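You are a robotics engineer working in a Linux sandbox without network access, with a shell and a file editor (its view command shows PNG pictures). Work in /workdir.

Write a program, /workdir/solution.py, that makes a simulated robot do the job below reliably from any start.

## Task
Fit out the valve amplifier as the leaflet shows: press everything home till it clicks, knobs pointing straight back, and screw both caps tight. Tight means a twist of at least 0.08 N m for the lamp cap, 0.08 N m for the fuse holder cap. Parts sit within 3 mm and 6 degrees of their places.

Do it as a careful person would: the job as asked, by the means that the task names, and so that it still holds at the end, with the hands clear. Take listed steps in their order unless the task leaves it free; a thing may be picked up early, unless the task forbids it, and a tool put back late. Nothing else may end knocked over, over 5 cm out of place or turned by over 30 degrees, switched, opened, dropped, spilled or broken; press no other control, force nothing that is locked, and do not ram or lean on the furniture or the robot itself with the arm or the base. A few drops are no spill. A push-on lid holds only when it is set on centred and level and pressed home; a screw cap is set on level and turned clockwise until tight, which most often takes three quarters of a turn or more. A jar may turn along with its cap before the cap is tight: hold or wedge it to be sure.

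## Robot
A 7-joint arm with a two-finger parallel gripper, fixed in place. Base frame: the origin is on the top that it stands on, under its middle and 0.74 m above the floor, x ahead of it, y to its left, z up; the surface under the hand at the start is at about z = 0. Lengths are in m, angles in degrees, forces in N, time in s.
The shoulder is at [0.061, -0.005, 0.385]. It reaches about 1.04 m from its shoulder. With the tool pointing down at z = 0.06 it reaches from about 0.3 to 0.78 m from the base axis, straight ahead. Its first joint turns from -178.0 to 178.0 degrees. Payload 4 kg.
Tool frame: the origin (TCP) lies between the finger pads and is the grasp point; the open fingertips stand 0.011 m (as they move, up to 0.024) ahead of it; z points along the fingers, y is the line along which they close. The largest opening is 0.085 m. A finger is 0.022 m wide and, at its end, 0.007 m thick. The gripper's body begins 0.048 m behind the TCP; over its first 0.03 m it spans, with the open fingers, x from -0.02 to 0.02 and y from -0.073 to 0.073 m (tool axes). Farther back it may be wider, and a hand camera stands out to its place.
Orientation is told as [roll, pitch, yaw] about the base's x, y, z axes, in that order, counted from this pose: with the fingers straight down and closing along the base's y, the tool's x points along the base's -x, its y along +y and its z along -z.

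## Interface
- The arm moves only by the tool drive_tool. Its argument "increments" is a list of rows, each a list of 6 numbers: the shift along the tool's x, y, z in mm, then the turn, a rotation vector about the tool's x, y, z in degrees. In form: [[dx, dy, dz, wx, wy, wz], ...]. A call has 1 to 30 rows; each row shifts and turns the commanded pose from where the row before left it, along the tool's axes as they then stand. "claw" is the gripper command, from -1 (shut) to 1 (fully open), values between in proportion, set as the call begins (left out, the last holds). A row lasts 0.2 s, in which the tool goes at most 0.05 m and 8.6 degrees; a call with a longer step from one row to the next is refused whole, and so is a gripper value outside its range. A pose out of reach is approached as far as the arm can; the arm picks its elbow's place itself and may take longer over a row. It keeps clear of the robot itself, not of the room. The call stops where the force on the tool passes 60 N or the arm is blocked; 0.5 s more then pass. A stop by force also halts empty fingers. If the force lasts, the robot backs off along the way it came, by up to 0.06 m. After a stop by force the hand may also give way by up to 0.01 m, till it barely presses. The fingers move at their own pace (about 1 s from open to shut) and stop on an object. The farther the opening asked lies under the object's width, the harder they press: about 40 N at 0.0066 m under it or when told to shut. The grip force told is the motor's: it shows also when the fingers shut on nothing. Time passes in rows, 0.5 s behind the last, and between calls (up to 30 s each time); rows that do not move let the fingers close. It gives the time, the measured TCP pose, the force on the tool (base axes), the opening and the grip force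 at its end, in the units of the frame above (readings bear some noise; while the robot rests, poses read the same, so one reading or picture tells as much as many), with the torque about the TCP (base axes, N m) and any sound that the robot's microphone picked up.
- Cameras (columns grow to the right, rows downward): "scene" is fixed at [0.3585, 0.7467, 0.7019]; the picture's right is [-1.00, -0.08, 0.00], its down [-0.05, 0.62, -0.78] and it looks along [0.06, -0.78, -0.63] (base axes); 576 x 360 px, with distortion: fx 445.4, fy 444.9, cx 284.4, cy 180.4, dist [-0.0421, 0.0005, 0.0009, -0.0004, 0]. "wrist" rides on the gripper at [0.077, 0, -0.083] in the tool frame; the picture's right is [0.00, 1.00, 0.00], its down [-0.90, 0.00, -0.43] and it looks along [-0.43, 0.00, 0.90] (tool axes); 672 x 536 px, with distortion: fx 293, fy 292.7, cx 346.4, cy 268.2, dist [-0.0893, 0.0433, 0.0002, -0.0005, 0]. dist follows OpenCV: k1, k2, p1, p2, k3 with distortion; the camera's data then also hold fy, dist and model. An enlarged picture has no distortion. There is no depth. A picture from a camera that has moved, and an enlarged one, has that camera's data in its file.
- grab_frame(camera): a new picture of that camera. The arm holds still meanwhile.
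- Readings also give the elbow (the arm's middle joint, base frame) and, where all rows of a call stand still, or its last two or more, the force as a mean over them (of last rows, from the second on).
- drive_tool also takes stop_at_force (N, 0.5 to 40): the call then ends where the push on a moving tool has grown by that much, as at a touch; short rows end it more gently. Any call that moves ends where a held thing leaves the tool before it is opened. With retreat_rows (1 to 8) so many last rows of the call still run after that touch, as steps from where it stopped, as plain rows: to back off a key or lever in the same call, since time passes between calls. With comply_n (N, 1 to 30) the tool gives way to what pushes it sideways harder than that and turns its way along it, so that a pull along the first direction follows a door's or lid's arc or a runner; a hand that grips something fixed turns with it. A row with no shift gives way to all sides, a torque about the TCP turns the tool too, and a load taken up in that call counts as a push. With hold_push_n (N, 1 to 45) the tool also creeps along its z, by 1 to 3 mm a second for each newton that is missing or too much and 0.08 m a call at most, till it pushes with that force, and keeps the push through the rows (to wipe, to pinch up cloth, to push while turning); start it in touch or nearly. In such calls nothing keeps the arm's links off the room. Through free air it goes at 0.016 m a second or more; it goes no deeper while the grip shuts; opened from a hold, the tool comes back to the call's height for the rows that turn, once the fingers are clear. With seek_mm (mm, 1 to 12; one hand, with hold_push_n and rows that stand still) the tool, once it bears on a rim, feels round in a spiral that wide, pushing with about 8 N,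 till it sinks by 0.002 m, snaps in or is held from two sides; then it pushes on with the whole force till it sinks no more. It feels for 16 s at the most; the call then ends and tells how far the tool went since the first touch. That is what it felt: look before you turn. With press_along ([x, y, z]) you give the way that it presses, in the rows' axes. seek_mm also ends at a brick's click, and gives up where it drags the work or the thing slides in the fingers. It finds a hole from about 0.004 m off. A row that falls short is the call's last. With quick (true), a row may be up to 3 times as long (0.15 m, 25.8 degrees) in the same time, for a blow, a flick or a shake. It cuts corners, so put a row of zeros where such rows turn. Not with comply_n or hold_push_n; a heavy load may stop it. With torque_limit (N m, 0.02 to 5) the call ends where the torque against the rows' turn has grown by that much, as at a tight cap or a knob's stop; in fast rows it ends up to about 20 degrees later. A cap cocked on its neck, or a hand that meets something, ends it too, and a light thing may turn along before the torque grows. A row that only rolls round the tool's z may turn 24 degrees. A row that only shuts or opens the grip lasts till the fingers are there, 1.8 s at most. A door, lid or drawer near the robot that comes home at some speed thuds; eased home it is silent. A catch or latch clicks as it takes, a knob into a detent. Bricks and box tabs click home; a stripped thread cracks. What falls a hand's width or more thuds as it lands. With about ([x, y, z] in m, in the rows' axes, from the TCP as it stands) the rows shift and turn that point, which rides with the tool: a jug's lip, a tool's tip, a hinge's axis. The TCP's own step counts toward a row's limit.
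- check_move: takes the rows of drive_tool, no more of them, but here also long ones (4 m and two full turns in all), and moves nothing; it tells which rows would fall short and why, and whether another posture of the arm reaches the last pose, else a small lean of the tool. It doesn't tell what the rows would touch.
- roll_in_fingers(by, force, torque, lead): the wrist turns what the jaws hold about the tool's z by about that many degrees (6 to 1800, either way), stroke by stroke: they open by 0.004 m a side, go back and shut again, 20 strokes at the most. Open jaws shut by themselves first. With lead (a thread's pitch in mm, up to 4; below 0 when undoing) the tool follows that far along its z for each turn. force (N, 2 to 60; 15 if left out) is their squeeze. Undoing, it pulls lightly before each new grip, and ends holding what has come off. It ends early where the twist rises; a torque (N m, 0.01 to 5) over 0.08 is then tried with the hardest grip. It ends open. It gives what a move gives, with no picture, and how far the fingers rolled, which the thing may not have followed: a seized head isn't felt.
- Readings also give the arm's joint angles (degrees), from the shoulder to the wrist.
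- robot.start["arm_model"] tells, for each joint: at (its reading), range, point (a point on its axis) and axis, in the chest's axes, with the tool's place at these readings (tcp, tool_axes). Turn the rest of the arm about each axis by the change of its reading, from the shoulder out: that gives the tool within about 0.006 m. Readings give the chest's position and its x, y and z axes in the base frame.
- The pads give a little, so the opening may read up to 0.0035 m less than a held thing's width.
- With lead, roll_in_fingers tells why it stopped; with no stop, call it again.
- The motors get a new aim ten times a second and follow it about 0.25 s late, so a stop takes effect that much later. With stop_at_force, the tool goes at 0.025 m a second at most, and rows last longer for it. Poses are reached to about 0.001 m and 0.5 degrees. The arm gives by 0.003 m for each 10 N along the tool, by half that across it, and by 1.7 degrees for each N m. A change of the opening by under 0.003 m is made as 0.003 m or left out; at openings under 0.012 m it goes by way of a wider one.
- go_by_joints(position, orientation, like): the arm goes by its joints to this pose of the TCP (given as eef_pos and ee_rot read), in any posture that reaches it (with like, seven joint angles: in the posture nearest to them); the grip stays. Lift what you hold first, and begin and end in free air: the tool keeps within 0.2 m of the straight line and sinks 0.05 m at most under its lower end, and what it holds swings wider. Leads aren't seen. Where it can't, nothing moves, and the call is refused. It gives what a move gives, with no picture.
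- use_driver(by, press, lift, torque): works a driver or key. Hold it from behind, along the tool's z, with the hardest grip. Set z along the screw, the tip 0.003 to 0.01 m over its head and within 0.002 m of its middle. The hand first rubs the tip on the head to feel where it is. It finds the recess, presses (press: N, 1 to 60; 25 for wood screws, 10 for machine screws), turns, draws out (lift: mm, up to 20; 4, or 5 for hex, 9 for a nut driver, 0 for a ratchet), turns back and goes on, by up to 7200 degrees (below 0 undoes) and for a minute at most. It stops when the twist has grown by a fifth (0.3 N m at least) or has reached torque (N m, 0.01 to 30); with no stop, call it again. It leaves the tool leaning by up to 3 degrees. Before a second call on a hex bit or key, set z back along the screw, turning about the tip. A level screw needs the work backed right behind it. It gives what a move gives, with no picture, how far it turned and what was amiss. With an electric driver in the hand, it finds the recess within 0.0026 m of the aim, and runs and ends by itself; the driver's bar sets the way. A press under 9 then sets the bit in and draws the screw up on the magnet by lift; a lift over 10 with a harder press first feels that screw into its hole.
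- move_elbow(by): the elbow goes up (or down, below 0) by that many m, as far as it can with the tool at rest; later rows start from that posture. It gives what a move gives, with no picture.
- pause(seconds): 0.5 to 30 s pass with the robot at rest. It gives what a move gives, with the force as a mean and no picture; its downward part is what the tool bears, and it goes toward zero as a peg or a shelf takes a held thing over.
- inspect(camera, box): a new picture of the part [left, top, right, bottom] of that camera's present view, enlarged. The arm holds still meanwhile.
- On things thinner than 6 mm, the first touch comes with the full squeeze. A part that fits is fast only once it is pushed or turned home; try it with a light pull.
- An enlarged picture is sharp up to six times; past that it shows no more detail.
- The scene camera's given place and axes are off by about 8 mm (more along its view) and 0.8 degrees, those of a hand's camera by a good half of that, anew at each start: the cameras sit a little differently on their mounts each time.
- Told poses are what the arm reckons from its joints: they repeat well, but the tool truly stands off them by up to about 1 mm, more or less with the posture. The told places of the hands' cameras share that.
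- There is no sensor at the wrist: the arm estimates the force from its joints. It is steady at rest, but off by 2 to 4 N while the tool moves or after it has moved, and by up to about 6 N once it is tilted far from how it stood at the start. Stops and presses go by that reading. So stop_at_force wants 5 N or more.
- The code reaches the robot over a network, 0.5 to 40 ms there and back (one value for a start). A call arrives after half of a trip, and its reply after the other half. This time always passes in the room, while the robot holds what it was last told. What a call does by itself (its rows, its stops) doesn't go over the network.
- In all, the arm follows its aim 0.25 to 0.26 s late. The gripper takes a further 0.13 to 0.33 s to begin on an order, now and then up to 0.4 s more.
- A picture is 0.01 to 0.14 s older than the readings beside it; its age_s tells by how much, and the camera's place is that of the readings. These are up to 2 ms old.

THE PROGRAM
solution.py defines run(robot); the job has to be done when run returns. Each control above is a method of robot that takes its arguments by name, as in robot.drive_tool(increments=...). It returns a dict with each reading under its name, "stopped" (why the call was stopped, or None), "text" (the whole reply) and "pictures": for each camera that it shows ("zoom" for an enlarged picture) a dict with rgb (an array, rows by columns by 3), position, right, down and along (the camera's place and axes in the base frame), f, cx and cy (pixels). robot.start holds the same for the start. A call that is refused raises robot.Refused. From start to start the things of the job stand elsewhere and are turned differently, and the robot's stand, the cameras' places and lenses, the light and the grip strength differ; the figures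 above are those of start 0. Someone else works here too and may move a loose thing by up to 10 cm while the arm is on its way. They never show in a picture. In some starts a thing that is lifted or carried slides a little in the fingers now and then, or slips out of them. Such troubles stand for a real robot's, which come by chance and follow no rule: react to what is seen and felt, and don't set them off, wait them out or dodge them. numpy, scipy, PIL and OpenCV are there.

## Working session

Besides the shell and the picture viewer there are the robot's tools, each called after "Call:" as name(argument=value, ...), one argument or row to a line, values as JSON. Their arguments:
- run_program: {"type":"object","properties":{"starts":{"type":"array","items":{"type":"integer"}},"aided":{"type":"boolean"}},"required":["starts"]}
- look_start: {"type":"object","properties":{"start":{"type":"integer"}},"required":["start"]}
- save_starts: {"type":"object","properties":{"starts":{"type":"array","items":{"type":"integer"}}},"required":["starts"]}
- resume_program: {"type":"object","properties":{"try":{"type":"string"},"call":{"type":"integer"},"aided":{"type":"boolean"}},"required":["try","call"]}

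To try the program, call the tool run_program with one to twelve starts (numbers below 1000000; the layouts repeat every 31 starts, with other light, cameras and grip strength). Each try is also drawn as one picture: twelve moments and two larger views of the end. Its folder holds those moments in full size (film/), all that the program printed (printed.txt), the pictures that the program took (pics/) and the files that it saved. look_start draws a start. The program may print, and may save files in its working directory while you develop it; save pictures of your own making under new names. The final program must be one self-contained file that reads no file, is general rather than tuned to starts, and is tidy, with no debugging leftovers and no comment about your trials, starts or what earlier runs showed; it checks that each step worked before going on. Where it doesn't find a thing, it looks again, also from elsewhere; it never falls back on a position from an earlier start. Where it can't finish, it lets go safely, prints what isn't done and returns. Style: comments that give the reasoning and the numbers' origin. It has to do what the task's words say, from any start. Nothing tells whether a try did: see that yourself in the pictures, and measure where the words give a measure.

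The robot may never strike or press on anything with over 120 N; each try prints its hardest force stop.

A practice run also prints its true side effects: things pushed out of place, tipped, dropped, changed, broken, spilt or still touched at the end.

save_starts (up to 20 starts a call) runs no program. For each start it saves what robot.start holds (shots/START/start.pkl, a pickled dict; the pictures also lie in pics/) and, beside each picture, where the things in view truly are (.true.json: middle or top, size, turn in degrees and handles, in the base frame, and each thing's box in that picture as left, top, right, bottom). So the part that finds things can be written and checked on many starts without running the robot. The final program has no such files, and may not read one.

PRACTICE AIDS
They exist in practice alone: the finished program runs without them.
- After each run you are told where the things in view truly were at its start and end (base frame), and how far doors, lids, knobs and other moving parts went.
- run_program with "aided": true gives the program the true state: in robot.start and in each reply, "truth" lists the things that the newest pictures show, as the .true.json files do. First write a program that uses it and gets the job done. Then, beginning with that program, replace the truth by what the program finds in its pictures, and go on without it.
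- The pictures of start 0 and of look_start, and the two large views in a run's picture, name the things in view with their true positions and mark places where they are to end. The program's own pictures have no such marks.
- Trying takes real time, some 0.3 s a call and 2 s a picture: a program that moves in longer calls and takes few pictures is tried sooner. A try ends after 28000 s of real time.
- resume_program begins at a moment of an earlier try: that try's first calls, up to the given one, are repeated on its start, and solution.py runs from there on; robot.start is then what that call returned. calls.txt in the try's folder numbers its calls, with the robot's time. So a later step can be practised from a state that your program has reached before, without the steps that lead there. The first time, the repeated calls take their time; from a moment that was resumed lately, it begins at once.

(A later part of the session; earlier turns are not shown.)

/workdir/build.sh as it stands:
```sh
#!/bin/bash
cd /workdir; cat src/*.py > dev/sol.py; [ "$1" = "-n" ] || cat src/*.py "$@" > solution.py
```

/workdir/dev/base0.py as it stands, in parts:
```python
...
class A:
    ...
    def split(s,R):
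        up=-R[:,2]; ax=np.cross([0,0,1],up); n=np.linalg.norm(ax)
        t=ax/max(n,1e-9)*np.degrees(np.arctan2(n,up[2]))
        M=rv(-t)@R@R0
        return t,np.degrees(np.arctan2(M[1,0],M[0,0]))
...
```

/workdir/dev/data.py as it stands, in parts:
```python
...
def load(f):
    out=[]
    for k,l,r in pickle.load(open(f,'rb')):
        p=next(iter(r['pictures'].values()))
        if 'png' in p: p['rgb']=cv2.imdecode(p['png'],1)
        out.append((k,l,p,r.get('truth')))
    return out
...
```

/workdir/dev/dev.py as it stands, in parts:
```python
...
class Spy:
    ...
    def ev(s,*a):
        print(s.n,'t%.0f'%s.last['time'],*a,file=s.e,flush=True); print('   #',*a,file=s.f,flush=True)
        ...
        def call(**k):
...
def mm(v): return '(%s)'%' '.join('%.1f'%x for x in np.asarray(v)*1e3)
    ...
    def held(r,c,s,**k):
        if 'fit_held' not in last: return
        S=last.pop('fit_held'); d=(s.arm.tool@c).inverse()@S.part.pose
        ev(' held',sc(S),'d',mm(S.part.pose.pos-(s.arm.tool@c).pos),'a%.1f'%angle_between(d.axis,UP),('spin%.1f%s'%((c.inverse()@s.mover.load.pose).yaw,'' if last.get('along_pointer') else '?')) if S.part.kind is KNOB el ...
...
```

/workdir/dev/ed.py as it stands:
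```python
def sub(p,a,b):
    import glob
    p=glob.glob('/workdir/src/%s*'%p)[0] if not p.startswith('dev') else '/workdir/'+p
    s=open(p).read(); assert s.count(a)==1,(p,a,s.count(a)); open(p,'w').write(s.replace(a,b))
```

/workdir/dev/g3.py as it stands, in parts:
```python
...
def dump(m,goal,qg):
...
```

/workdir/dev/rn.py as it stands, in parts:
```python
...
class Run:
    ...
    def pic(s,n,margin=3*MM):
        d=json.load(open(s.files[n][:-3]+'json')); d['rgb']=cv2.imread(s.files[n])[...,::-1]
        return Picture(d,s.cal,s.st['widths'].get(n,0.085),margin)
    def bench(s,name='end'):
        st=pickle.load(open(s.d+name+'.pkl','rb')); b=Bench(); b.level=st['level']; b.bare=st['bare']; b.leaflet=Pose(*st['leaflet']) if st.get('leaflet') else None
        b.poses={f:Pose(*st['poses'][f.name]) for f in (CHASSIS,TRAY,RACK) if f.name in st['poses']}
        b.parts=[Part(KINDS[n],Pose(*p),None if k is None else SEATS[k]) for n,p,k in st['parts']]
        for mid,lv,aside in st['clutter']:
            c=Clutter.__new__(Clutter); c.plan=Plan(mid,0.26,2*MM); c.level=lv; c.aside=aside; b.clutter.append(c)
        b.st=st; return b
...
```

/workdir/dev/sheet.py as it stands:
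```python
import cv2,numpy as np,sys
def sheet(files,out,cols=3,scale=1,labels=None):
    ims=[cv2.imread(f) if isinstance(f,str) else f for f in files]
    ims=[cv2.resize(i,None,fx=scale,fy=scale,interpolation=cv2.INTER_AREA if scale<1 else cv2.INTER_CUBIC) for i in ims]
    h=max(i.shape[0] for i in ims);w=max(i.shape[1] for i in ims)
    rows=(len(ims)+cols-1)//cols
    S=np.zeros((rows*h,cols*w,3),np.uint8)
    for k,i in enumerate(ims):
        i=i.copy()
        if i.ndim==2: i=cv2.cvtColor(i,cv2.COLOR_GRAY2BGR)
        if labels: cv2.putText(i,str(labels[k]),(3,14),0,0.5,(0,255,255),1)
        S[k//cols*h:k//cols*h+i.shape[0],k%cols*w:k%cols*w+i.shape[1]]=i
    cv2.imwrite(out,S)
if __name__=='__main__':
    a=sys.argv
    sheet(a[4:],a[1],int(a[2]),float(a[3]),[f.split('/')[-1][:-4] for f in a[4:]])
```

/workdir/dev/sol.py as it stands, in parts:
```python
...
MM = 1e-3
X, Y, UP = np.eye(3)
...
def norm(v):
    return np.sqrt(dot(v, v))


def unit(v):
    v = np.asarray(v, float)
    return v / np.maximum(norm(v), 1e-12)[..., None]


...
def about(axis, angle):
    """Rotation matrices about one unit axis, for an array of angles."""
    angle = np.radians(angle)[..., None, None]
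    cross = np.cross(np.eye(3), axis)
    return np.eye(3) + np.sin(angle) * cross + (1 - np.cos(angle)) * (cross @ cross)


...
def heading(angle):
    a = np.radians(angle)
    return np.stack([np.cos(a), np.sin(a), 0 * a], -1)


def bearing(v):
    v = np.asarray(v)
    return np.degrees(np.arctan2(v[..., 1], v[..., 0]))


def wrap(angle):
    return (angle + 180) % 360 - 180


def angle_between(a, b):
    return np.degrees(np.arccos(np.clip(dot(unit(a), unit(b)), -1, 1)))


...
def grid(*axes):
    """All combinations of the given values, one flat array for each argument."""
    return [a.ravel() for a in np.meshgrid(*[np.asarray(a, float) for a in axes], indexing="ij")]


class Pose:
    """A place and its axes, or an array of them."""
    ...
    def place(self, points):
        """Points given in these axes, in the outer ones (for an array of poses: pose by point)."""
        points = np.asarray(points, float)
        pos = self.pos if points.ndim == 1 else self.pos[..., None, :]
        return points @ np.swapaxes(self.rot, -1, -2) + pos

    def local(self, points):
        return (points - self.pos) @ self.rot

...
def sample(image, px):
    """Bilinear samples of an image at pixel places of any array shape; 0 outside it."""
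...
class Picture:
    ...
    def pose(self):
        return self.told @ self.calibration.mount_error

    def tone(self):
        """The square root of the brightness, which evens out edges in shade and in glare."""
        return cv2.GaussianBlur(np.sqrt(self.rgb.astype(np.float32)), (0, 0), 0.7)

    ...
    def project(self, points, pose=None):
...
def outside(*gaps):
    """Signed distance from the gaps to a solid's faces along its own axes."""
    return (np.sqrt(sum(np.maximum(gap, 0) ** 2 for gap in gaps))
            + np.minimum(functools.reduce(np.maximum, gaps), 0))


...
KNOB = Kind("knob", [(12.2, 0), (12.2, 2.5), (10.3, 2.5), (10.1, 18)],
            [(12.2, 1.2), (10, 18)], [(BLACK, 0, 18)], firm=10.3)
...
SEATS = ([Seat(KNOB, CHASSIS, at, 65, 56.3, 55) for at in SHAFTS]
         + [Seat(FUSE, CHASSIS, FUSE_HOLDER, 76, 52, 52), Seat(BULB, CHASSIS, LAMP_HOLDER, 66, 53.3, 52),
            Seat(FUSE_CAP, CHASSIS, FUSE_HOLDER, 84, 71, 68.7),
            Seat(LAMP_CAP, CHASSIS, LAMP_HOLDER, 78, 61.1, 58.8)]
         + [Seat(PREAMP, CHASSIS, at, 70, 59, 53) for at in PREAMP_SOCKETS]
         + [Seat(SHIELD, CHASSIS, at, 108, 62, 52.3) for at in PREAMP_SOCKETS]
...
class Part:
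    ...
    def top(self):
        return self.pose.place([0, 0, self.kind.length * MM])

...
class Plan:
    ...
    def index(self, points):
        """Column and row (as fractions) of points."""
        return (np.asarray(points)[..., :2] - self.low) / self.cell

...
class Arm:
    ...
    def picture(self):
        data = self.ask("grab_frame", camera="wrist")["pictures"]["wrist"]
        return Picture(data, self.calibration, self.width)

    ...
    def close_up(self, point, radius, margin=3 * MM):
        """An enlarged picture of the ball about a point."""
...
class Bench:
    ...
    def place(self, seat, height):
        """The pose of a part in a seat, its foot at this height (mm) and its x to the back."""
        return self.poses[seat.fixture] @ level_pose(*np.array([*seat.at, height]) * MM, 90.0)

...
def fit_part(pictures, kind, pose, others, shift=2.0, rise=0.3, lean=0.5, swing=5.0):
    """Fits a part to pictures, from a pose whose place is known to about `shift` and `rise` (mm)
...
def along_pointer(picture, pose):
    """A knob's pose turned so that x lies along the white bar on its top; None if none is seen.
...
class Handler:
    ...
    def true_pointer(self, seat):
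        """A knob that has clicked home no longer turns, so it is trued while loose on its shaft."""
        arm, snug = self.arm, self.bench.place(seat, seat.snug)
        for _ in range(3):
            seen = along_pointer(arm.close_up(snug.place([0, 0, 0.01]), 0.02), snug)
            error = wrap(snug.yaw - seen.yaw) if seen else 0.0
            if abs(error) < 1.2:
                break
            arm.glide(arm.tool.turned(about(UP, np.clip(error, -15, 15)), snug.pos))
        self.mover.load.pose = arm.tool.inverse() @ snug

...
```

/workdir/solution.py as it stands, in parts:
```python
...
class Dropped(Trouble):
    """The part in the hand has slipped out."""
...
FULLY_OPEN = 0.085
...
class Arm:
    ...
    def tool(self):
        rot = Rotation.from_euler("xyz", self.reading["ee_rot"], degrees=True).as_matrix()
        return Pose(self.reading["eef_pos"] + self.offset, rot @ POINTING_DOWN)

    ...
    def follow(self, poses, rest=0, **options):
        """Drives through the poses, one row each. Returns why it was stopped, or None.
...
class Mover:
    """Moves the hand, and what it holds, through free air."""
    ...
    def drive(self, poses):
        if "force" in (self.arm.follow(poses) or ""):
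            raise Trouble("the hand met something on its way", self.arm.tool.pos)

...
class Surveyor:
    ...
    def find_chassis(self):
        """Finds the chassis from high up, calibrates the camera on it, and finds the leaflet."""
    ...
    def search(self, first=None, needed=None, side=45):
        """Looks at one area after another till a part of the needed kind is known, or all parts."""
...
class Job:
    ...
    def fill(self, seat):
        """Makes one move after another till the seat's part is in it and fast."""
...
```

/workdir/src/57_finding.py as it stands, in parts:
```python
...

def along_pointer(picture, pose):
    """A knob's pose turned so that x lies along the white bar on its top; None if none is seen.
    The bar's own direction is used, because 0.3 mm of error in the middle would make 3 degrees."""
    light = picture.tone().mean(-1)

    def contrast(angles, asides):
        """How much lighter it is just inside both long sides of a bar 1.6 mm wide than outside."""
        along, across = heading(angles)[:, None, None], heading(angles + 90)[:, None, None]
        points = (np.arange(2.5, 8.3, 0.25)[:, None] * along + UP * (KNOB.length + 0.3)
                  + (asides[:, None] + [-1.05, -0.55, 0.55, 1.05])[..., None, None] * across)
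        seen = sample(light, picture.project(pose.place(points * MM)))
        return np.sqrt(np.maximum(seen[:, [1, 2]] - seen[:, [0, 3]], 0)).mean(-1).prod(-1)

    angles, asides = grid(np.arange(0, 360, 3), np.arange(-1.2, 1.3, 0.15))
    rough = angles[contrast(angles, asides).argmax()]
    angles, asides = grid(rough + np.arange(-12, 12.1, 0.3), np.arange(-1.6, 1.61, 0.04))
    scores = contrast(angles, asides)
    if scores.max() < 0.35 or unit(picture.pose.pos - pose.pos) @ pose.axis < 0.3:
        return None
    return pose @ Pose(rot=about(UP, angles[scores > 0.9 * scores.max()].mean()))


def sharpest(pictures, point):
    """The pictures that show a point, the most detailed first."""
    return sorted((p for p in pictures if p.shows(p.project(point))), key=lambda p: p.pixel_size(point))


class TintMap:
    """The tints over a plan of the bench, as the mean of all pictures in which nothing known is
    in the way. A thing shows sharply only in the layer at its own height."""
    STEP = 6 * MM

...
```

View /workdir/view/a.png

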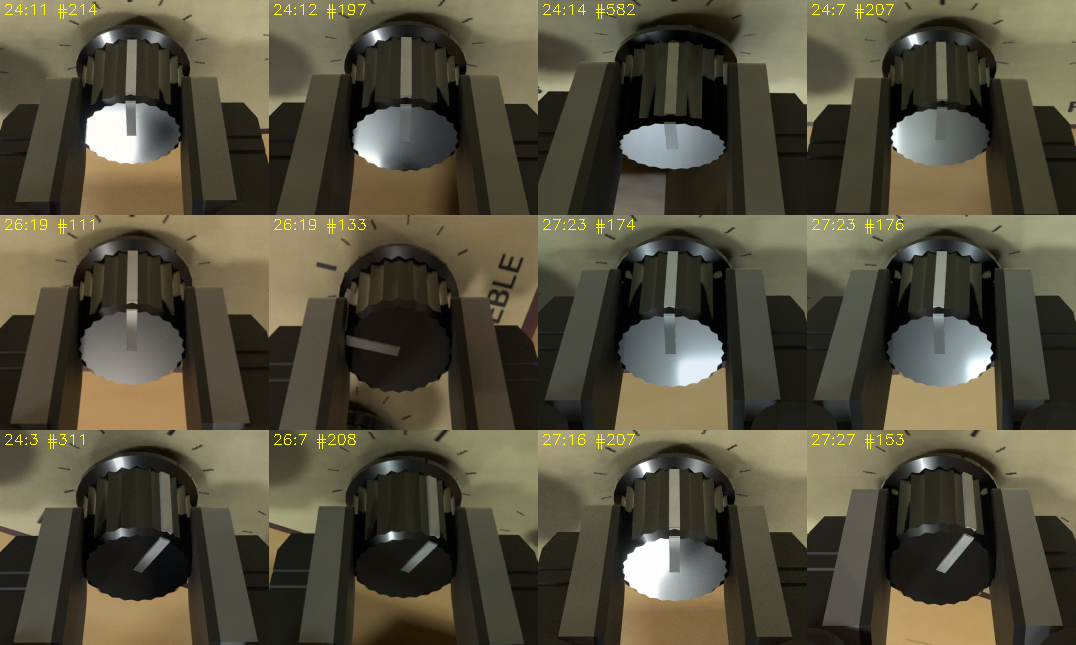

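```bash
cd /workdir/dev; cat > k3.py <<'E'
from rn import *
def stripe(picture,pose,r=10.5):
    light = picture.tone().mean(-1)
    angles=bearing(pose.local(picture.pose.pos))+np.arange(-40,40,0.2)
    pts=r*heading(angles[:,None]+np.degrees(np.array([-1.05,-.55,.55,1.05])/r))[:,:,None]+np.outer(np.arange(5,16,.5),UP)
    seen=sample(light,picture.project(pose.place(pts*MM)))
    s=np.sqrt(np.maximum(seen[:, [1, 2]] - seen[:, [0, 3]], 0)).mean(-1).prod(-1)
    a=angles[s>0.9*s.max()].mean()
    return (pose@Pose(rot=about(UP,a))).yaw,s.max(),a-angles.mean()
data=[]
for d in sorted(glob.glob('/workdir/runs/02[467]_*/')):
    name='%d:%s'%(int(d.split('/')[-2][:3]),d.split('start')[-1][:-1]); R=Run(name); b=R.bench(); seat=None; last=0
    for l in open(d+'ev.txt'):
        n=int(l.split()[0])
        if '== seat' in l: seat=SEATS[int(l.split()[4])]
        if ' refit' in l: last=n
        if 'trued' in l:
            for k in [k for k in R.files if last<k<=n]:
                snug=b.place(seat,seat.snug); T=[t for t in R.st['truths'][k] if t['name']=='amplifier knob' and norm((t['centre']-snug.pos)[:2])<0.005]
                if not T: continue
                P=R.pic(k,0.5*MM); key=[x for x in T[0] if x.startswith(('turn','yaw'))][0]; true=T[0][key]+90
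                S=fit_part([P],KNOB,snug,[],shift=0.7,rise=1,lean=1.5); pose=S.part.pose
                o=along_pointer(P,snug); o2=along_pointer(P,pose); a,s,off=stripe(P,pose)
                tf=wrap(true-bearing(P.pose.pos-pose.pos))
                data.append((name,k,wrap(o.yaw-true) if o else np.nan,wrap(o2.yaw-true) if o2 else np.nan,wrap(a-true),s,off,tf,S.edges,angle_between(pose.axis,UP)))
pickle.dump(data,open('k3.pkl','wb'))
D=np.array([x[2:] for x in data]); rms=lambda v:np.sqrt(np.nanmean(v**2)).round(2)
ok=np.abs(D[:,5])>8; print('no-glare old',rms(D[ok,0]),'fitted',rms(D[ok,1]))
for lo,hi in((0,10),(10,25),(25,38),(38,180)):
    u=(np.abs(D[:,5])>=lo)&(np.abs(D[:,5])<hi); print(lo,hi,u.sum(),'top',rms(D[u,1]),'stripe',rms(D[u,2]),'mean',D[u,2].mean().round(2),'score',np.percentile(D[u,3],[0,10,50,90,100]).round(2))
for x in data:
    if abs(x[7])<25 and abs(x[4])>1.5 or abs(x[7])>25 and not abs(x[3])<1.5: print(x[0],x[1],np.round(x[2:],2))
E
python3 k3.py
```

```text
no-glare old 1.09 fitted 1.02
0 10 37 top 3.11 stripe 0.63 mean 0.11 score [2.64 3.63 4.27 5.36 5.75]
10 25 56 top 0.72 stripe 0.91 mean 0.15 score [1.18 1.64 2.37 3.15 3.96]
25 38 26 top 1.42 stripe 6.12 mean 1.36 score [0.46 0.61 1.12 1.74 2.62]
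38 180 29 top 1.09 stripe 75.4 mean -4.37 score [0.3  0.41 0.51 0.82 2.12]
24:12 153 [ -1.89  -2.07 -79.33   0.54 -33.5   45.31   0.94   0.78]
24:2 156 [ 1.47  1.67  1.7   1.32 31.8  30.37  0.91  0.37]
24:28 118 [  1.63   1.4   -2.75   1.32 -19.   -16.25   0.81   0.19]
24:3 287 [-1.74 -1.79  1.46  1.06 32.1  30.45  0.89  0.29]
24:3 311 [  2.19   2.27  -1.61   0.71 -30.7  -29.18   0.89   0.24]
24:8 168 [ 1.31  1.53  0.84  1.82 29.9  28.81  0.9   0.18]
24:8 192 [  1.5    2.03  79.83   0.54  34.8  -45.19   0.87   0.29]
26:19 156 [ 0.41  0.87  2.51  1.72 25.7  23.35  0.68  0.93]
26:28 140 [-0.67 -0.83 -1.56  3.36 11.8  13.22  0.8   0.37]
26:7 208 [  2.11   2.24  -0.6    1.09 -33.4  -32.82   0.91   0.22]
27:16 134 [  1.47   1.58  80.38   0.51  35.7  -44.62   0.81   0.31]
27:21 281 [  1.43   1.83  31.53   0.71 -26.66 -58.3    0.68   0.36]
27:23 151 [  1.33   1.3   -1.92   1.42 -13.9  -11.59   0.9    0.47]
27:27 153 [  2.07   1.95   0.37   0.52 -29.2  -29.59   0.92   0.16]
27:29 99 [-1.42 -1.58  1.74  1.02 34.2  31.99  0.96  0.68]
27:29 122 [  1.63   1.72  80.03   0.72  37.3  -43.06   0.94   0.45]
27:29 229 [  1.67   1.57  -0.8    1.42 -29.2  -28.74   0.93   0.28]
27:47 111 [-1.82 -1.97  2.05  1.03 31.1  28.81  0.84  0.45]
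27:47 183 [  1.53   1.65   8.62   0.76 -36.9  -45.99   0.91   0.48]
```

```bash
cd /workdir/dev; python3 - <<'E'
from ed import sub
s=open('/workdir/src/57_finding.py').read()
old=s[s.index('def along_pointer'):s.index('def sharpest')]
sub('57',old,'''def along_pointer(picture, pose):
    """A knob's pose turned so that x lies along its white line; None if none is seen.
    The line runs up the side and across the top. On the top it shows its own direction, whatever
    the error in the knob's place. But the top may be lost in glare when the line faces the camera."""
    light, eye = picture.tone().mean(-1), unit(pose.local(picture.pose.pos))

    def contrast(lines, across):
        """How much lighter it is just inside both long sides of lines 1.6 mm wide than outside."""
        points = lines[:, None] + np.array([-1.05, -0.55, 0.55, 1.05])[:, None, None] * across[:, None, None]
        seen = sample(light, picture.project(pose.place(points * MM)))
        return np.sqrt(np.maximum(seen[:, [1, 2]] - seen[:, [0, 3]], 0)).mean(-1).prod(-1)

    def on_top(angles, asides):
        across = heading(angles + 90)
        starts = asides[:, None] * across + UP * (KNOB.length + 0.3)
        return contrast(starts[:, None] + np.arange(2.5, 8.3, 0.25)[:, None] * heading(angles)[:, None], across)

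    angles = bearing(eye) + np.arange(-25, 25, 0.2)
    scores = contrast(10.5 * heading(angles)[:, None] + np.outer(np.arange(5, 16, 0.5), UP), heading(angles + 90))
    # Highlights on the flutes score up to 2.1, the line 2.6 or more.
    if scores.max() < 2.3 or abs(angles[scores.argmax()] - bearing(eye)) > 15 or eye[2] > 0.85:
        angles, asides = grid(np.arange(0, 360, 3), np.arange(-1.2, 1.3, 0.15))
        rough = angles[on_top(angles, asides).argmax()]
        angles, asides = grid(rough + np.arange(-12, 12.1, 0.3), np.arange(-1.6, 1.61, 0.04))
        scores = on_top(angles, asides)
        if scores.max() < 0.35 or eye[2] < 0.3:
            return None
    return pose @ Pose(rot=about(UP, angles[scores > 0.9 * scores.max()].mean()))


''')
sub('80',"""            seen = along_pointer(arm.close_up(snug.place([0, 0, 0.01]), 0.02), snug)
""","""            picture = arm.close_up(snug.place([0, 0, 0.01]), 0.02, 0.5 * MM)
            seen = along_pointer(picture, fit_part([picture], KNOB, snug, [], shift=0.7, rise=1, lean=1.5).part.pose)
""")
E
cd ..; ./build.sh -n; cd dev; python3 k3.py | head -6; python3 - <<'E'
import pickle,numpy as np
D=np.array([x[2:] for x in pickle.load(open('/workdir/dev/k3.pkl','rb'))]); print(np.isnan(D[:,1]).sum(),np.sqrt(np.nanmean(D[:,1]**2)),np.nanmax(np.abs(D[:,1])))
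E
```

```text
no-glare old 1.54 fitted 1.04
0 10 37 top 0.63 stripe 0.63 mean 0.11 score [2.64 3.63 4.27 5.36 5.75]
10 25 56 top 0.78 stripe 0.91 mean 0.15 score [1.18 1.64 2.37 3.15 3.96]
25 38 26 top 1.42 stripe 6.12 mean 1.36 score [0.46 0.61 1.12 1.74 2.62]
38 180 29 top 1.09 stripe 75.4 mean -4.37 score [0.3  0.41 0.51 0.82 2.12]
24:12 153 [ -1.89  -2.07 -79.33   0.54 -33.5   45.31   0.94   0.78]
1 0.9605352730299335 2.2668495152982473
```

```bash
cd /workdir; cat > dev/x3.py <<'E'

# experiment: let go of parts in mid-carry, to exercise the recovery
def experiment(job,R):
    arm,mv=job.arm,job.mover
    rng=np.random.default_rng(int(R.start['pictures']['wrist']['rgb'].sum())%100000)
    todo={1,6,7,8,9,10,13,16,18}; now=[None]; drive=Mover.drive; lost=[]
    def dropping(s,poses):
        if s.load and now[0] in todo and len(poses)>12:
            todo.discard(now[0]); k=int(rng.uniform(0.35,0.85)*len(poses))
            drive(s,poses[:k]); R.ev('LETGO',s.load.kind.name,mm(job.handler.held().middle))
            try: arm.follow(poses[k:k+2],claw=float(2*(arm.width+0.012)/FULLY_OPEN-1))
            except Dropped: pass
            arm.call('pause',seconds=1.0)
            raise Dropped('the part slipped out of the fingers',arm.tool.pos)
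        drive(s,poses)
    Mover.drive=dropping
    job.surveyor.find_chassis(); job.surveyor.search()
    for k,seat in enumerate(SEATS):
        now[0]=k
        if k in(2,3,4,5,11,12,14,15,17) and False: continue
        try: job.fill(seat); job.done.append(seat)
        except Hopeless as t:
            R.ev('GAVE UP',t); lost.append(k); job.plans=[]
            for step in (job.unload,job.handler.put_down_here):
                if mv.load:
                    with contextlib.suppress(Trouble): step()
    sys.stdout.write('lost %s\n'%lost)
E
./build.sh dev/dev.py dev/x3.py; python3 -c "import solution"
```

```text
(no output)
```

Call:
run_program(
  starts=[33,35,37,40,44,49,50,58],
  aided=true,
)

```text
start 33: the program ran to its end; ended at 2288 s after 1442 calls; force stops 0; side effects: none; picture: runs/028_start33/film.png
truly, at the start (base frame, m): amplifier chassis middle [0.274, 0.21, 0.057], turned -88.0 degrees; preamp valve middle [0.238, 0.582, 0.041], turned -90.0 degrees; valve shield middle [0.35, -0.021, 0.022], turned -178.0 degrees; preamp valve middle [0.189, 0.516, 0.01], turned -162.0 degrees; valve shield middle [0.34, -0.118, 0.039], turned -94.0 degrees; preamp valve middle [0.238, 0.462, 0.041], turned -90.0 degrees; valve shield middle [0.336, -0.182, 0.039], turned -94.0 degrees; power valve middle [0.3, 0.582, 0.05], turned -90.0 degrees; power valve middle [0.3, 0.522, 0.05], turned -90.0 degrees; rectifier valve middle [0.3, 0.462, 0.055], turned -90.0 degrees; amplifier knob middle [0.295, -0.046, 0.017], turned -74.0 degrees; amplifier knob middle [0.291, -0.108, 0.017], turned -129.0 degrees; amplifier knob middle [0.287, -0.17, 0.017], turned -44.0 degrees; amplifier knob middle [0.252, -0.055, 0.017],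 turned -104.0 degrees; amplifier knob middle [0.247, -0.117, 0.017], turned -64.0 degrees; amplifier knob middle [0.243, -0.179, 0.017], turned -149.0 degrees
truly, at the end (base frame, m): amplifier chassis middle [0.274, 0.21, 0.057], turned -88.0 degrees; valve shield middle [0.268, 0.305, 0.083], turned -103.0 degrees; valve shield middle [0.27, 0.25, 0.083], turned 17.0 degrees; valve shield middle [0.266, 0.36, 0.083], turned -58.0 degrees; power valve middle [0.272, 0.185, 0.094], turned 167.0 degrees; power valve middle [0.275, 0.122, 0.094], turned 31.0 degrees; rectifier valve middle [0.277, 0.06, 0.099], turned -162.0 degrees; amplifier knob middle [0.207, 0.186, 0.064], turned -88.0 degrees; amplifier knob middle [0.203, 0.274, 0.064], turned -88.0 degrees; amplifier knob middle [0.205, 0.23, 0.064], turned -87.0 degrees; amplifier knob middle [0.208, 0.142, 0.064], turned -89.0 degrees; amplifier knob middle [0.202, 0.318, 0.064], turned -86.0 degrees; amplifier knob middle [0.2, 0.362, 0.064], turned -89.0 degrees; pilot bulb middle [0.297, 0.013, 0.005], turned -78.0 degrees; lamp cap middle [0.21, 0.092, 0.073], turned -55.0 degrees; fuse holder cap middle [0.212, 0.045, 0.079], turned -43.0 degrees
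lost [7]
done 18 t2288 cpu234 calls 1442 rss 573 17 troubles 126:the part slipped out of the fingers | 331:the bulb is not where it should be | 403:the part slipped out of the fingers

start 35: the program ran to its end; ended at 7916 s after 4837 calls; force stops 0; side effects: va shield1 on the floor; picture: runs/028_start35/film.png
truly, at the start (base frame, m): amplifier chassis middle [0.355, -0.035, 0.057], turned -136.0 degrees; preamp valve middle [0.572, 0.253, 0.041], turned -133.0 degrees; valve shield middle [0.211, -0.281, 0.039], turned -135.0 degrees; preamp valve middle [0.531, 0.21, 0.041], turned -133.0 degrees; valve shield middle [0.165, -0.327, 0.039], turned -135.0 degrees; preamp valve middle [0.458, 0.203, 0.011], turned 24.0 degrees; valve shield middle [0.119, -0.373, 0.039], turned -135.0 degrees; power valve middle [0.618, 0.211, 0.05], turned -133.0 degrees; power valve middle [0.576, 0.167, 0.05], turned -133.0 degrees; rectifier valve middle [0.535, 0.123, 0.055], turned -133.0 degrees; amplifier knob middle [0.178, -0.244, 0.017], turned -115.0 degrees; amplifier knob middle [0.134, -0.288, 0.017], turned -170.0 degrees; amplifier knob middle [0.09, -0.332, 0.017], turned -85.0 degrees; amplifier knob middle [0.139, -0.222, 0.017], turned -145.0 degrees; amplifier knob middle [0.095, -0.266, 0.017], turned -105.0 degrees; amplifier knob middle [0.051, -0.31, 0.017], turned 170.0 degrees
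truly, at the end (base frame, m): amplifier chassis middle [0.355, -0.035, 0.057], turned -136.0 degrees; valve shield middle [0.462, 0.071, 0.083], turned -47.0 degrees; preamp valve middle [0.383, -0.005, 0.081], turned -77.0 degrees; valve shield middle [0.423, 0.033, 0.083], turned -76.0 degrees; power valve middle [0.291, -0.093, 0.094], turned -151.0 degrees; power valve middle [0.336, -0.051, 0.094], turned -166.0 degrees; rectifier valve middle [0.399, -0.029, 0.068], turned -57.0 degrees; amplifier knob middle [0.325, 0.03, 0.064], turned -134.0 degrees; amplifier knob middle [0.42, 0.122, 0.064], turned -137.0 degrees; amplifier knob middle [0.357, 0.061, 0.064], turned -136.0 degrees; amplifier knob middle [0.293, 0.0, 0.064], turned -136.0 degrees; amplifier knob middle [0.367, -0.088, 0.103], turned -126.0 degrees; amplifier knob middle [0.388, 0.091, 0.064], turned -136.0 degrees; lamp cap middle [0.225, -0.065, 0.073], turned -76.0 degrees; fuse holder cap middle [0.192, -0.098, 0.079], turned -76.0 degrees; amplifier leaflet middle [0.526, -0.251, 0.133], turned -134.0 degrees
lost [5, 7, 15, 18]
done 15 t7916 cpu1150 calls 4837 rss 677 25 troubles 115:the part slipped out of the fingers | 1060:the part slipped out of the fingers | 1672:the fingers cannot get at the bulb

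start 37: the program ran to its end; ended at 2263 s after 1509 calls; force stops 0; side effects: none; picture: runs/028_start37/film.png
truly, at the start (base frame, m): amplifier chassis middle [0.287, 0.262, 0.057], turned -91.0 degrees; preamp valve middle [0.238, 0.632, 0.041], turned -90.0 degrees; valve shield middle [0.354, 0.042, 0.02], turned 142.0 degrees; preamp valve middle [0.19, 0.541, 0.011], turned -97.0 degrees; valve shield middle [0.365, -0.02, 0.022], turned -80.0 degrees; preamp valve middle [0.238, 0.512, 0.041], turned -90.0 degrees; valve shield middle [0.36, -0.154, 0.022], turned -91.0 degrees; power valve middle [0.3, 0.632, 0.05], turned -90.0 degrees; power valve middle [0.3, 0.572, 0.05], turned -90.0 degrees; rectifier valve middle [0.3, 0.512, 0.055], turned -90.0 degrees; amplifier knob middle [0.298, 0.003, 0.017], turned -70.0 degrees; amplifier knob middle [0.298, -0.059, 0.017], turned -125.0 degrees; amplifier knob middle [0.298, -0.121, 0.017], turned -40.0 degrees; amplifier knob middle [0.255, -0.009, 0.017], turned -100.0 degrees; amplifier knob middle [0.255, -0.071, 0.017], turned -60.0 degrees; amplifier knob middle [0.255, -0.133, 0.017], turned -145.0 degrees
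truly, at the end (base frame, m): amplifier chassis middle [0.287, 0.262, 0.057], turned -91.0 degrees; preamp valve middle [0.289, 0.412, 0.081], turned -167.0 degrees; valve shield middle [0.286, 0.302, 0.083], turned -2.0 degrees; preamp valve middle [0.286, 0.302, 0.081], turned 44.0 degrees; valve shield middle [0.289, 0.412, 0.083], turned -81.0 degrees; preamp valve middle [0.287, 0.357, 0.081], turned -106.0 degrees; valve shield middle [0.287, 0.357, 0.083], turned -16.0 degrees; power valve middle [0.284, 0.237, 0.094], turned -91.0 degrees; power valve middle [0.283, 0.175, 0.094], turned -38.0 degrees; rectifier valve middle [0.406, 0.368, 0.015], turned -179.0 degrees; amplifier knob middle [0.218, 0.243, 0.064], turned -91.0 degrees; amplifier knob middle [0.222, 0.375, 0.064], turned -92.0 degrees; amplifier knob middle [0.22, 0.331, 0.064], turned -91.0 degrees; amplifier knob middle [0.219, 0.287, 0.064], turned -93.0 degrees; amplifier knob middle [0.217, 0.199, 0.064], turned -92.0 degrees; amplifier knob middle [0.223, 0.419, 0.064], turned -93.0 degrees
lost [7, 18]
done 17 t2263 cpu268 calls 1509 rss 496 29 troubles 170:the part slipped out of the fingers | 365:the fingers cannot get at the bulb | 383:the fingers cannot get at the bulb

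start 40: the program ran to its end; ended at 2144 s after 1348 calls; force stops 0; side effects: none; picture: runs/028_start40/film.png
truly, at the start (base frame, m): amplifier chassis middle [0.284, 0.147, 0.057], turned -93.0 degrees; preamp valve middle [0.193, 0.516, 0.011], turned -87.0 degrees; valve shield middle [0.348, -0.1, 0.039], turned -90.0 degrees; preamp valve middle [0.244, 0.474, 0.041], turned -92.0 degrees; valve shield middle [0.348, -0.165, 0.039], turned -90.0 degrees; preamp valve middle [0.242, 0.414, 0.041], turned -92.0 degrees; valve shield middle [0.372, -0.233, 0.022], turned 163.0 degrees; power valve middle [0.308, 0.532, 0.05], turned -92.0 degrees; power valve middle [0.306, 0.472, 0.05], turned -92.0 degrees; rectifier valve middle [0.358, 0.405, 0.015], turned -16.0 degrees; amplifier knob middle [0.298, -0.097, 0.017], turned -70.0 degrees; amplifier knob middle [0.298, -0.159, 0.017], turned -125.0 degrees; amplifier knob middle [0.298, -0.221, 0.017], turned -40.0 degrees; amplifier knob middle [0.255, -0.109, 0.017], turned -100.0 degrees; amplifier knob middle [0.255, -0.171, 0.017], turned -60.0 degrees; amplifier knob middle [0.255, -0.233, 0.017], turned -145.0 degrees
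truly, at the end (base frame, m): amplifier chassis middle [0.284, 0.147, 0.057], turned -93.0 degrees; valve shield middle [0.291, 0.297, 0.083], turned -49.0 degrees; valve shield middle [0.287, 0.242, 0.083], turned -50.0 degrees; preamp valve middle [0.284, 0.188, 0.081], turned -108.0 degrees; valve shield middle [0.284, 0.187, 0.083], turned -19.0 degrees; power valve middle [0.28, 0.122, 0.094], turned -94.0 degrees; power valve middle [0.278, 0.06, 0.095], turned -49.0 degrees; rectifier valve middle [0.273, -0.002, 0.099], turned 118.0 degrees; amplifier knob middle [0.214, 0.13, 0.064], turned -94.0 degrees; amplifier knob middle [0.222, 0.262, 0.064], turned -94.0 degrees; amplifier knob middle [0.22, 0.218, 0.064], turned -93.0 degrees; amplifier knob middle [0.217, 0.174, 0.064], turned -94.0 degrees; amplifier knob middle [0.212, 0.086, 0.064], turned -91.0 degrees; amplifier knob middle [0.225, 0.306, 0.064], turned -94.0 degrees; pilot bulb middle [0.149, 0.008, 0.005], turned -149.0 degrees; lamp cap middle [0.209, 0.036, 0.073], turned 117.0 degrees
lost [7]
done 18 t2144 cpu196 calls 1348 rss 573 16 troubles 142:the part slipped out of the fingers | 377:the part slipped out of the fingers | 440:the fingers did not get hold of the bulb

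start 44: the program ran to its end; ended at 10036 s after 6003 calls; force stops 0; side effects: none; picture: runs/028_start44/film.png
truly, at the start (base frame, m): amplifier chassis middle [0.28, 0.16, 0.057], turned -90.0 degrees; preamp valve middle [0.228, 0.536, 0.041], turned -88.0 degrees; valve shield middle [0.37, -0.095, 0.022], turned -142.0 degrees; preamp valve middle [0.231, 0.476, 0.041], turned -88.0 degrees; valve shield middle [0.348, -0.165, 0.039], turned -90.0 degrees; preamp valve middle [0.245, 0.369, 0.011], turned 0.0 degrees; valve shield middle [0.361, -0.21, 0.022], turned -24.0 degrees; power valve middle [0.29, 0.539, 0.05], turned -88.0 degrees; power valve middle [0.293, 0.479, 0.05], turned -88.0 degrees; rectifier valve middle [0.296, 0.419, 0.055], turned -88.0 degrees; amplifier knob middle [0.298, -0.097, 0.017], turned -70.0 degrees; amplifier knob middle [0.298, -0.159, 0.017], turned -125.0 degrees; amplifier knob middle [0.298, -0.221, 0.017], turned -40.0 degrees; amplifier knob middle [0.255, -0.109, 0.017], turned -100.0 degrees; amplifier knob middle [0.255, -0.171, 0.017], turned -60.0 degrees; amplifier knob middle [0.255, -0.233, 0.017], turned -145.0 degrees
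truly, at the end (base frame, m): amplifier chassis middle [0.28, 0.16, 0.057], turned -90.0 degrees; preamp valve middle [0.278, 0.2, 0.081], turned -105.0 degrees; valve shield middle [0.278, 0.255, 0.083], turned 150.0 degrees; valve shield middle [0.412, 0.2, 0.046], turned -77.0 degrees; valve shield middle [0.278, 0.31, 0.083], turned 19.0 degrees; power valve middle [0.278, 0.073, 0.094], turned -18.0 degrees; power valve middle [0.278, 0.135, 0.094], turned -90.0 degrees; rectifier valve middle [0.347, 0.084, 0.126], turned -162.0 degrees; amplifier knob middle [0.212, 0.139, 0.064], turned -90.0 degrees; amplifier knob middle [0.212, 0.227, 0.064], turned -89.0 degrees; amplifier knob middle [0.212, 0.271, 0.064], turned -91.0 degrees; amplifier knob middle [0.212, 0.183, 0.064], turned -90.0 degrees; amplifier knob middle [0.212, 0.315, 0.064], turned -91.0 degrees; fuse holder cap middle [0.212, -0.002, 0.079], turned -45.0 degrees; screw carton middle [0.635, 0.505, 0.02], turned -96.0 degrees; power plug middle [0.417, 0.616, 0.009], turned -90.0 degrees
lost [5, 9, 15, 18]
done 15 t10036 cpu1100 calls 6003 rss 695 20 troubles 142:the part slipped out of the fingers | 276:the fingers cannot get at the knob | 296:the fingers cannot get at the knob

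start 49: the program ran to its end; ended at 2048 s after 1334 calls; force stops 0; side effects: none; picture: runs/028_start49/film.png
truly, at the start (base frame, m): amplifier chassis middle [0.352, -0.043, 0.057], turned -130.0 degrees; preamp valve middle [0.574, 0.251, 0.041], turned -132.0 degrees; valve shield middle [0.273, -0.246, 0.014], turned 47.0 degrees; preamp valve middle [0.534, 0.207, 0.041], turned -132.0 degrees; valve shield middle [0.165, -0.327, 0.039], turned -135.0 degrees; preamp valve middle [0.494, 0.162, 0.041], turned -132.0 degrees; valve shield middle [0.155, -0.389, 0.02], turned -89.0 degrees; power valve middle [0.62, 0.21, 0.05], turned -132.0 degrees; power valve middle [0.58, 0.165, 0.05], turned -132.0 degrees; rectifier valve middle [0.54, 0.121, 0.055], turned -132.0 degrees; amplifier knob middle [0.178, -0.244, 0.017], turned -115.0 degrees; amplifier knob middle [0.134, -0.288, 0.017], turned -170.0 degrees; amplifier knob middle [0.125, -0.35, 0.017], turned -35.0 degrees; amplifier knob middle [0.139, -0.222, 0.017], turned -145.0 degrees; amplifier knob middle [0.095, -0.266, 0.017], turned -105.0 degrees; amplifier knob middle [0.051, -0.31, 0.017], turned 170.0 degrees
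truly, at the end (base frame, m): amplifier chassis middle [0.352, -0.043, 0.057], turned -130.0 degrees; valve shield middle [0.376, -0.011, 0.083], turned 171.0 degrees; valve shield middle [0.411, 0.031, 0.083], turned 36.0 degrees; valve shield middle [0.447, 0.073, 0.083], turned 75.0 degrees; power valve middle [0.334, -0.061, 0.094], turned 110.0 degrees; power valve middle [0.294, -0.108, 0.094], turned 116.0 degrees; rectifier valve middle [0.254, -0.156, 0.099], turned 155.0 degrees; amplifier knob middle [0.399, 0.119, 0.064], turned -131.0 degrees; amplifier knob middle [0.258, -0.049, 0.064], turned -130.0 degrees; amplifier knob middle [0.286, -0.015, 0.064], turned -127.0 degrees; amplifier knob middle [0.315, 0.018, 0.064], turned -130.0 degrees; amplifier knob middle [0.371, 0.086, 0.064], turned -129.0 degrees; amplifier knob middle [0.343, 0.052, 0.064], turned -129.0 degrees; lamp cap middle [0.226, -0.087, 0.076], turned -41.0 degrees; fuse holder cap middle [0.196, -0.123, 0.079], turned 101.0 degrees; amplifier leaflet middle [0.486, -0.304, 0.133], turned -132.0 degrees
lost []
done 19 t2048 cpu153 calls 1334 rss 486 7 troubles 135:the part slipped out of the fingers | 440:the bulb is not where it should be | 509:the part slipped out of the fingers

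start 50: the program ran to its end; ended at 3746 s after 2466 calls; force stops 0; side effects: none; picture: runs/028_start50/film.png
truly, at the start (base frame, m): amplifier chassis middle [0.318, -0.02, 0.057], turned -134.0 degrees; preamp valve middle [0.531, 0.276, 0.041], turned -129.0 degrees; valve shield middle [0.175, -0.246, 0.039], turned -135.0 degrees; preamp valve middle [0.493, 0.23, 0.041], turned -129.0 degrees; valve shield middle [0.217, -0.395, 0.014], turned -45.0 degrees; preamp valve middle [0.577, 0.112, 0.01], turned 121.0 degrees; valve shield middle [0.084, -0.338, 0.039], turned -135.0 degrees; power valve middle [0.579, 0.237, 0.05], turned -129.0 degrees; power valve middle [0.541, 0.19, 0.05], turned -129.0 degrees; rectifier valve middle [0.503, 0.144, 0.055], turned -129.0 degrees; amplifier knob middle [0.142, -0.209, 0.017], turned -115.0 degrees; amplifier knob middle [0.098, -0.252, 0.017], turned -170.0 degrees; amplifier knob middle [0.055, -0.296, 0.017], turned -85.0 degrees; amplifier knob middle [0.103, -0.187, 0.017], turned -145.0 degrees; amplifier knob middle [0.059, -0.231, 0.017], turned -105.0 degrees; amplifier knob middle [0.016, -0.274, 0.017], turned 170.0 degrees
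truly, at the end (base frame, m): amplifier chassis middle [0.318, -0.02, 0.057], turned -134.0 degrees; valve shield middle [0.421, 0.089, 0.083], turned -62.0 degrees; valve shield middle [0.345, 0.01, 0.083], turned 27.0 degrees; power valve middle [0.256, -0.081, 0.094], turned -149.0 degrees; power valve middle [0.299, -0.037, 0.094], turned -134.0 degrees; rectifier valve middle [0.397, -0.126, 0.016], turned -48.0 degrees; amplifier knob middle [0.255, 0.012, 0.064], turned -133.0 degrees; amplifier knob middle [0.347, 0.107, 0.064], turned -135.0 degrees; amplifier knob middle [0.316, 0.075, 0.064], turned -134.0 degrees; amplifier knob middle [0.286, 0.044, 0.064], turned -133.0 degrees; amplifier knob middle [0.224, -0.02, 0.064], turned -135.0 degrees; pilot bulb middle [0.1, -0.403, 0.014], turned -108.0 degrees; lamp cap middle [0.189, -0.055, 0.074], turned 31.0 degrees; fuse holder cap middle [0.157, -0.089, 0.079], turned -104.0 degrees; amplifier leaflet middle [0.525, -0.193, 0.133], turned -132.0 degrees; knob board middle [0.081, -0.244, 0.01], turned -135.0 degrees
lost [7, 18]
done 17 t3746 cpu389 calls 2466 rss 712 17 troubles 128:the part slipped out of the fingers | 375:the part slipped out of the fingers | 1359:the part slipped out of the fingers

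start 58: the program ran to its end; ended at 3163 s after 2070 calls; force stops 1, the hardest at 70 N; side effects: none; picture: runs/028_start58/film.png
truly, at the start (base frame, m): amplifier chassis middle [0.417, 0.021, 0.057], turned -135.0 degrees; preamp valve middle [0.648, 0.37, 0.01], turned 99.0 degrees; valve shield middle [0.335, -0.265, 0.014], turned -121.0 degrees; preamp valve middle [0.696, 0.336, 0.01], turned 27.0 degrees; valve shield middle [0.247, -0.295, 0.02], turned -104.0 degrees; preamp valve middle [0.566, 0.229, 0.041], turned -135.0 degrees; valve shield middle [0.25, -0.383, 0.014], turned 139.0 degrees; power valve middle [0.694, 0.27, 0.05], turned -135.0 degrees; power valve middle [0.652, 0.228, 0.05], turned -135.0 degrees; rectifier valve middle [0.609, 0.185, 0.055], turned -135.0 degrees; amplifier knob middle [0.204, -0.217, 0.017], turned -170.0 degrees; amplifier knob middle [0.161, -0.261, 0.017], turned -85.0 degrees; amplifier knob middle [0.209, -0.151, 0.017], turned -145.0 degrees; amplifier knob middle [0.166, -0.195, 0.017], turned -105.0 degrees; amplifier knob middle [0.122, -0.239, 0.017], turned 170.0 degrees; lamp cap middle [0.187, -0.11, 0.023], turned -135.0 degrees
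truly, at the end (base frame, m): amplifier chassis middle [0.417, 0.021, 0.057], turned -135.0 degrees; preamp valve middle [0.483, 0.09, 0.081], turned 63.0 degrees; valve shield middle [0.444, 0.051, 0.083], turned 119.0 degrees; preamp valve middle [0.444, 0.051, 0.081], turned -60.0 degrees; valve shield middle [0.483, 0.09, 0.083], turned 173.0 degrees; valve shield middle [0.522, 0.129, 0.083], turned -165.0 degrees; power valve middle [0.398, 0.005, 0.094], turned -30.0 degrees; power valve middle [0.477, 0.041, 0.093], turned 170.0 degrees; rectifier valve middle [0.31, -0.083, 0.099], turned 159.0 degrees; amplifier knob middle [0.354, 0.055, 0.064], turned -135.0 degrees; amplifier knob middle [0.41, -0.061, 0.061], turned 137.0 degrees; amplifier knob middle [0.416, 0.117, 0.064], turned -135.0 degrees; amplifier knob middle [0.385, 0.086, 0.064], turned -135.0 degrees; amplifier knob middle [0.448, 0.148, 0.064], turned -134.0 degrees; amplifier knob middle [0.479, 0.179, 0.064], turned -134.0 degrees; lamp cap middle [0.288, -0.012, 0.073], turned -90.0 degrees
lost [5, 17]
done 17 t3163 cpu369 calls 2070 rss 740 22 troubles 169:the part slipped out of the fingers | 383:the fingers cannot get at the knob | 402:the fingers cannot get at the knob
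```

```bash
cd /workdir; for s in 49 50; do awk '/== seat 9/,/== seat 10/' runs/028_start$s/ev.txt | cut -c1-150; done
```

```text
729 t1141 == seat 9 lamp cap
729 t1141 PLAN lamp cap (119 -176 22) up2 c0.6 a15 h6 tilt16 -> seat cpu0
733 t1145  glance lamp cap 66/43 d (-0.5 -0.8 0.0) a0.1 z8.0   
737 t1150  grip w22.9/23.0 f41 off (0.1 -0.2 -0.2)
741 t1155  held 83/49 d (0.3 0.4 0.5) a0.6  TAKEN 
742 t1155  refit s0.82 (-0.3 -0.2 0.0) 0.02
748 t1163  inserted foot (-0.1 -0.4 61.3) clicks 0
751 t1165  glance lamp cap 89/43 d (0.6 -0.2 1.1) a0.3 z61.8   
751 t1165  stroke tilt22 sweep105
769 t1200  screwed True
770 t1200  glance lamp cap 74/35 d (0.8 -0.1 1.0) a0.1 z59.4   
770 t1200 == seat 10 preamp valve
1347 t2025 == seat 9 lamp cap
1347 t2025 PLAN lamp cap (82 -144 22) up1 c1.6 a30 h6 tilt29 -> seat cpu0
1351 t2030  glance lamp cap 72/27 d (-0.9 0.4 0.0) a0.0 z7.7   
1355 t2035  grip w22.1/23.0 f44 off (0.6 -0.2 0.2)
1357 t2039 LETGO lamp cap (118.1 -127.8 132.9)
1358 t2040 HEARD thud
1359 t2041 TROUBLE the part slipped out of the fingers
1380 t2073 study (143.4 -129.2) missing {'bulb': 1, 'lamp cap': 1}
1391 t2094 examine lamp cap (173 -172 10) LY-107/90 80/64 ok 
1391 t2094 PLAN None cpu1
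1391 t2094 PLAN shield (175 -245 38) up0 c3.4 a8 h20 tilt8 -> stand cpu2
1395 t2106  glance shield 86/58 d (-0.0 -0.0 -0.1) a0.1 z7.2  T(0.9 0.6 -0.8)/0 
1399 t2112  grip w27.5/29.0 f44 off (0.1 -0.2 0.6)
1403 t2116  held 90/23 d (-0.6 0.4 -0.5) a0.1  TAKEN T(0.2 1.2 -1.5)/0
1408 t2123  glance shield 88/58 d (0.4 -0.4 -0.1) a0.1 z-1.5  T(1.1 1.6 -1.5)/0 
1408 t2123 PLAN lamp cap (173 -172 10) LY-107/90 c5.0 a37 h10 tilt53 -> seat cpu0
1412 t2131  glance lamp cap 80/81 d (-0.3 0.7 0.0) a0.4 z11.0   
1420 t2140  sound dz1.7 tool0.6
1421 t2141  grip w22.1/23.0 f44 off (0.4 0.1 -0.6)
1425 t2149  held 97/35 d (-0.1 -0.5 1.2) a1.5  TAKEN 
1426 t2149  refit s0.76 (0.2 -0.1 -0.1) 0.02
1430 t2159 STOP stopped in row 2: it sank and bears again, or is held from two sides; the commanded pose is now the measured o
1430 t2159  inserted foot (1.1 0.8 61.8) clicks 0
1433 t2162  glance lamp cap 88/26 d (0.9 0.3 0.9) a0.2 z61.8   
1433 t2162  stroke tilt22 sweep75
1493 t2274  screwed True
1494 t2274  glance lamp cap 92/92 d (-0.1 0.4 0.7) a0.2 z59.3   
1494 t2274 == seat 10 preamp valve
```

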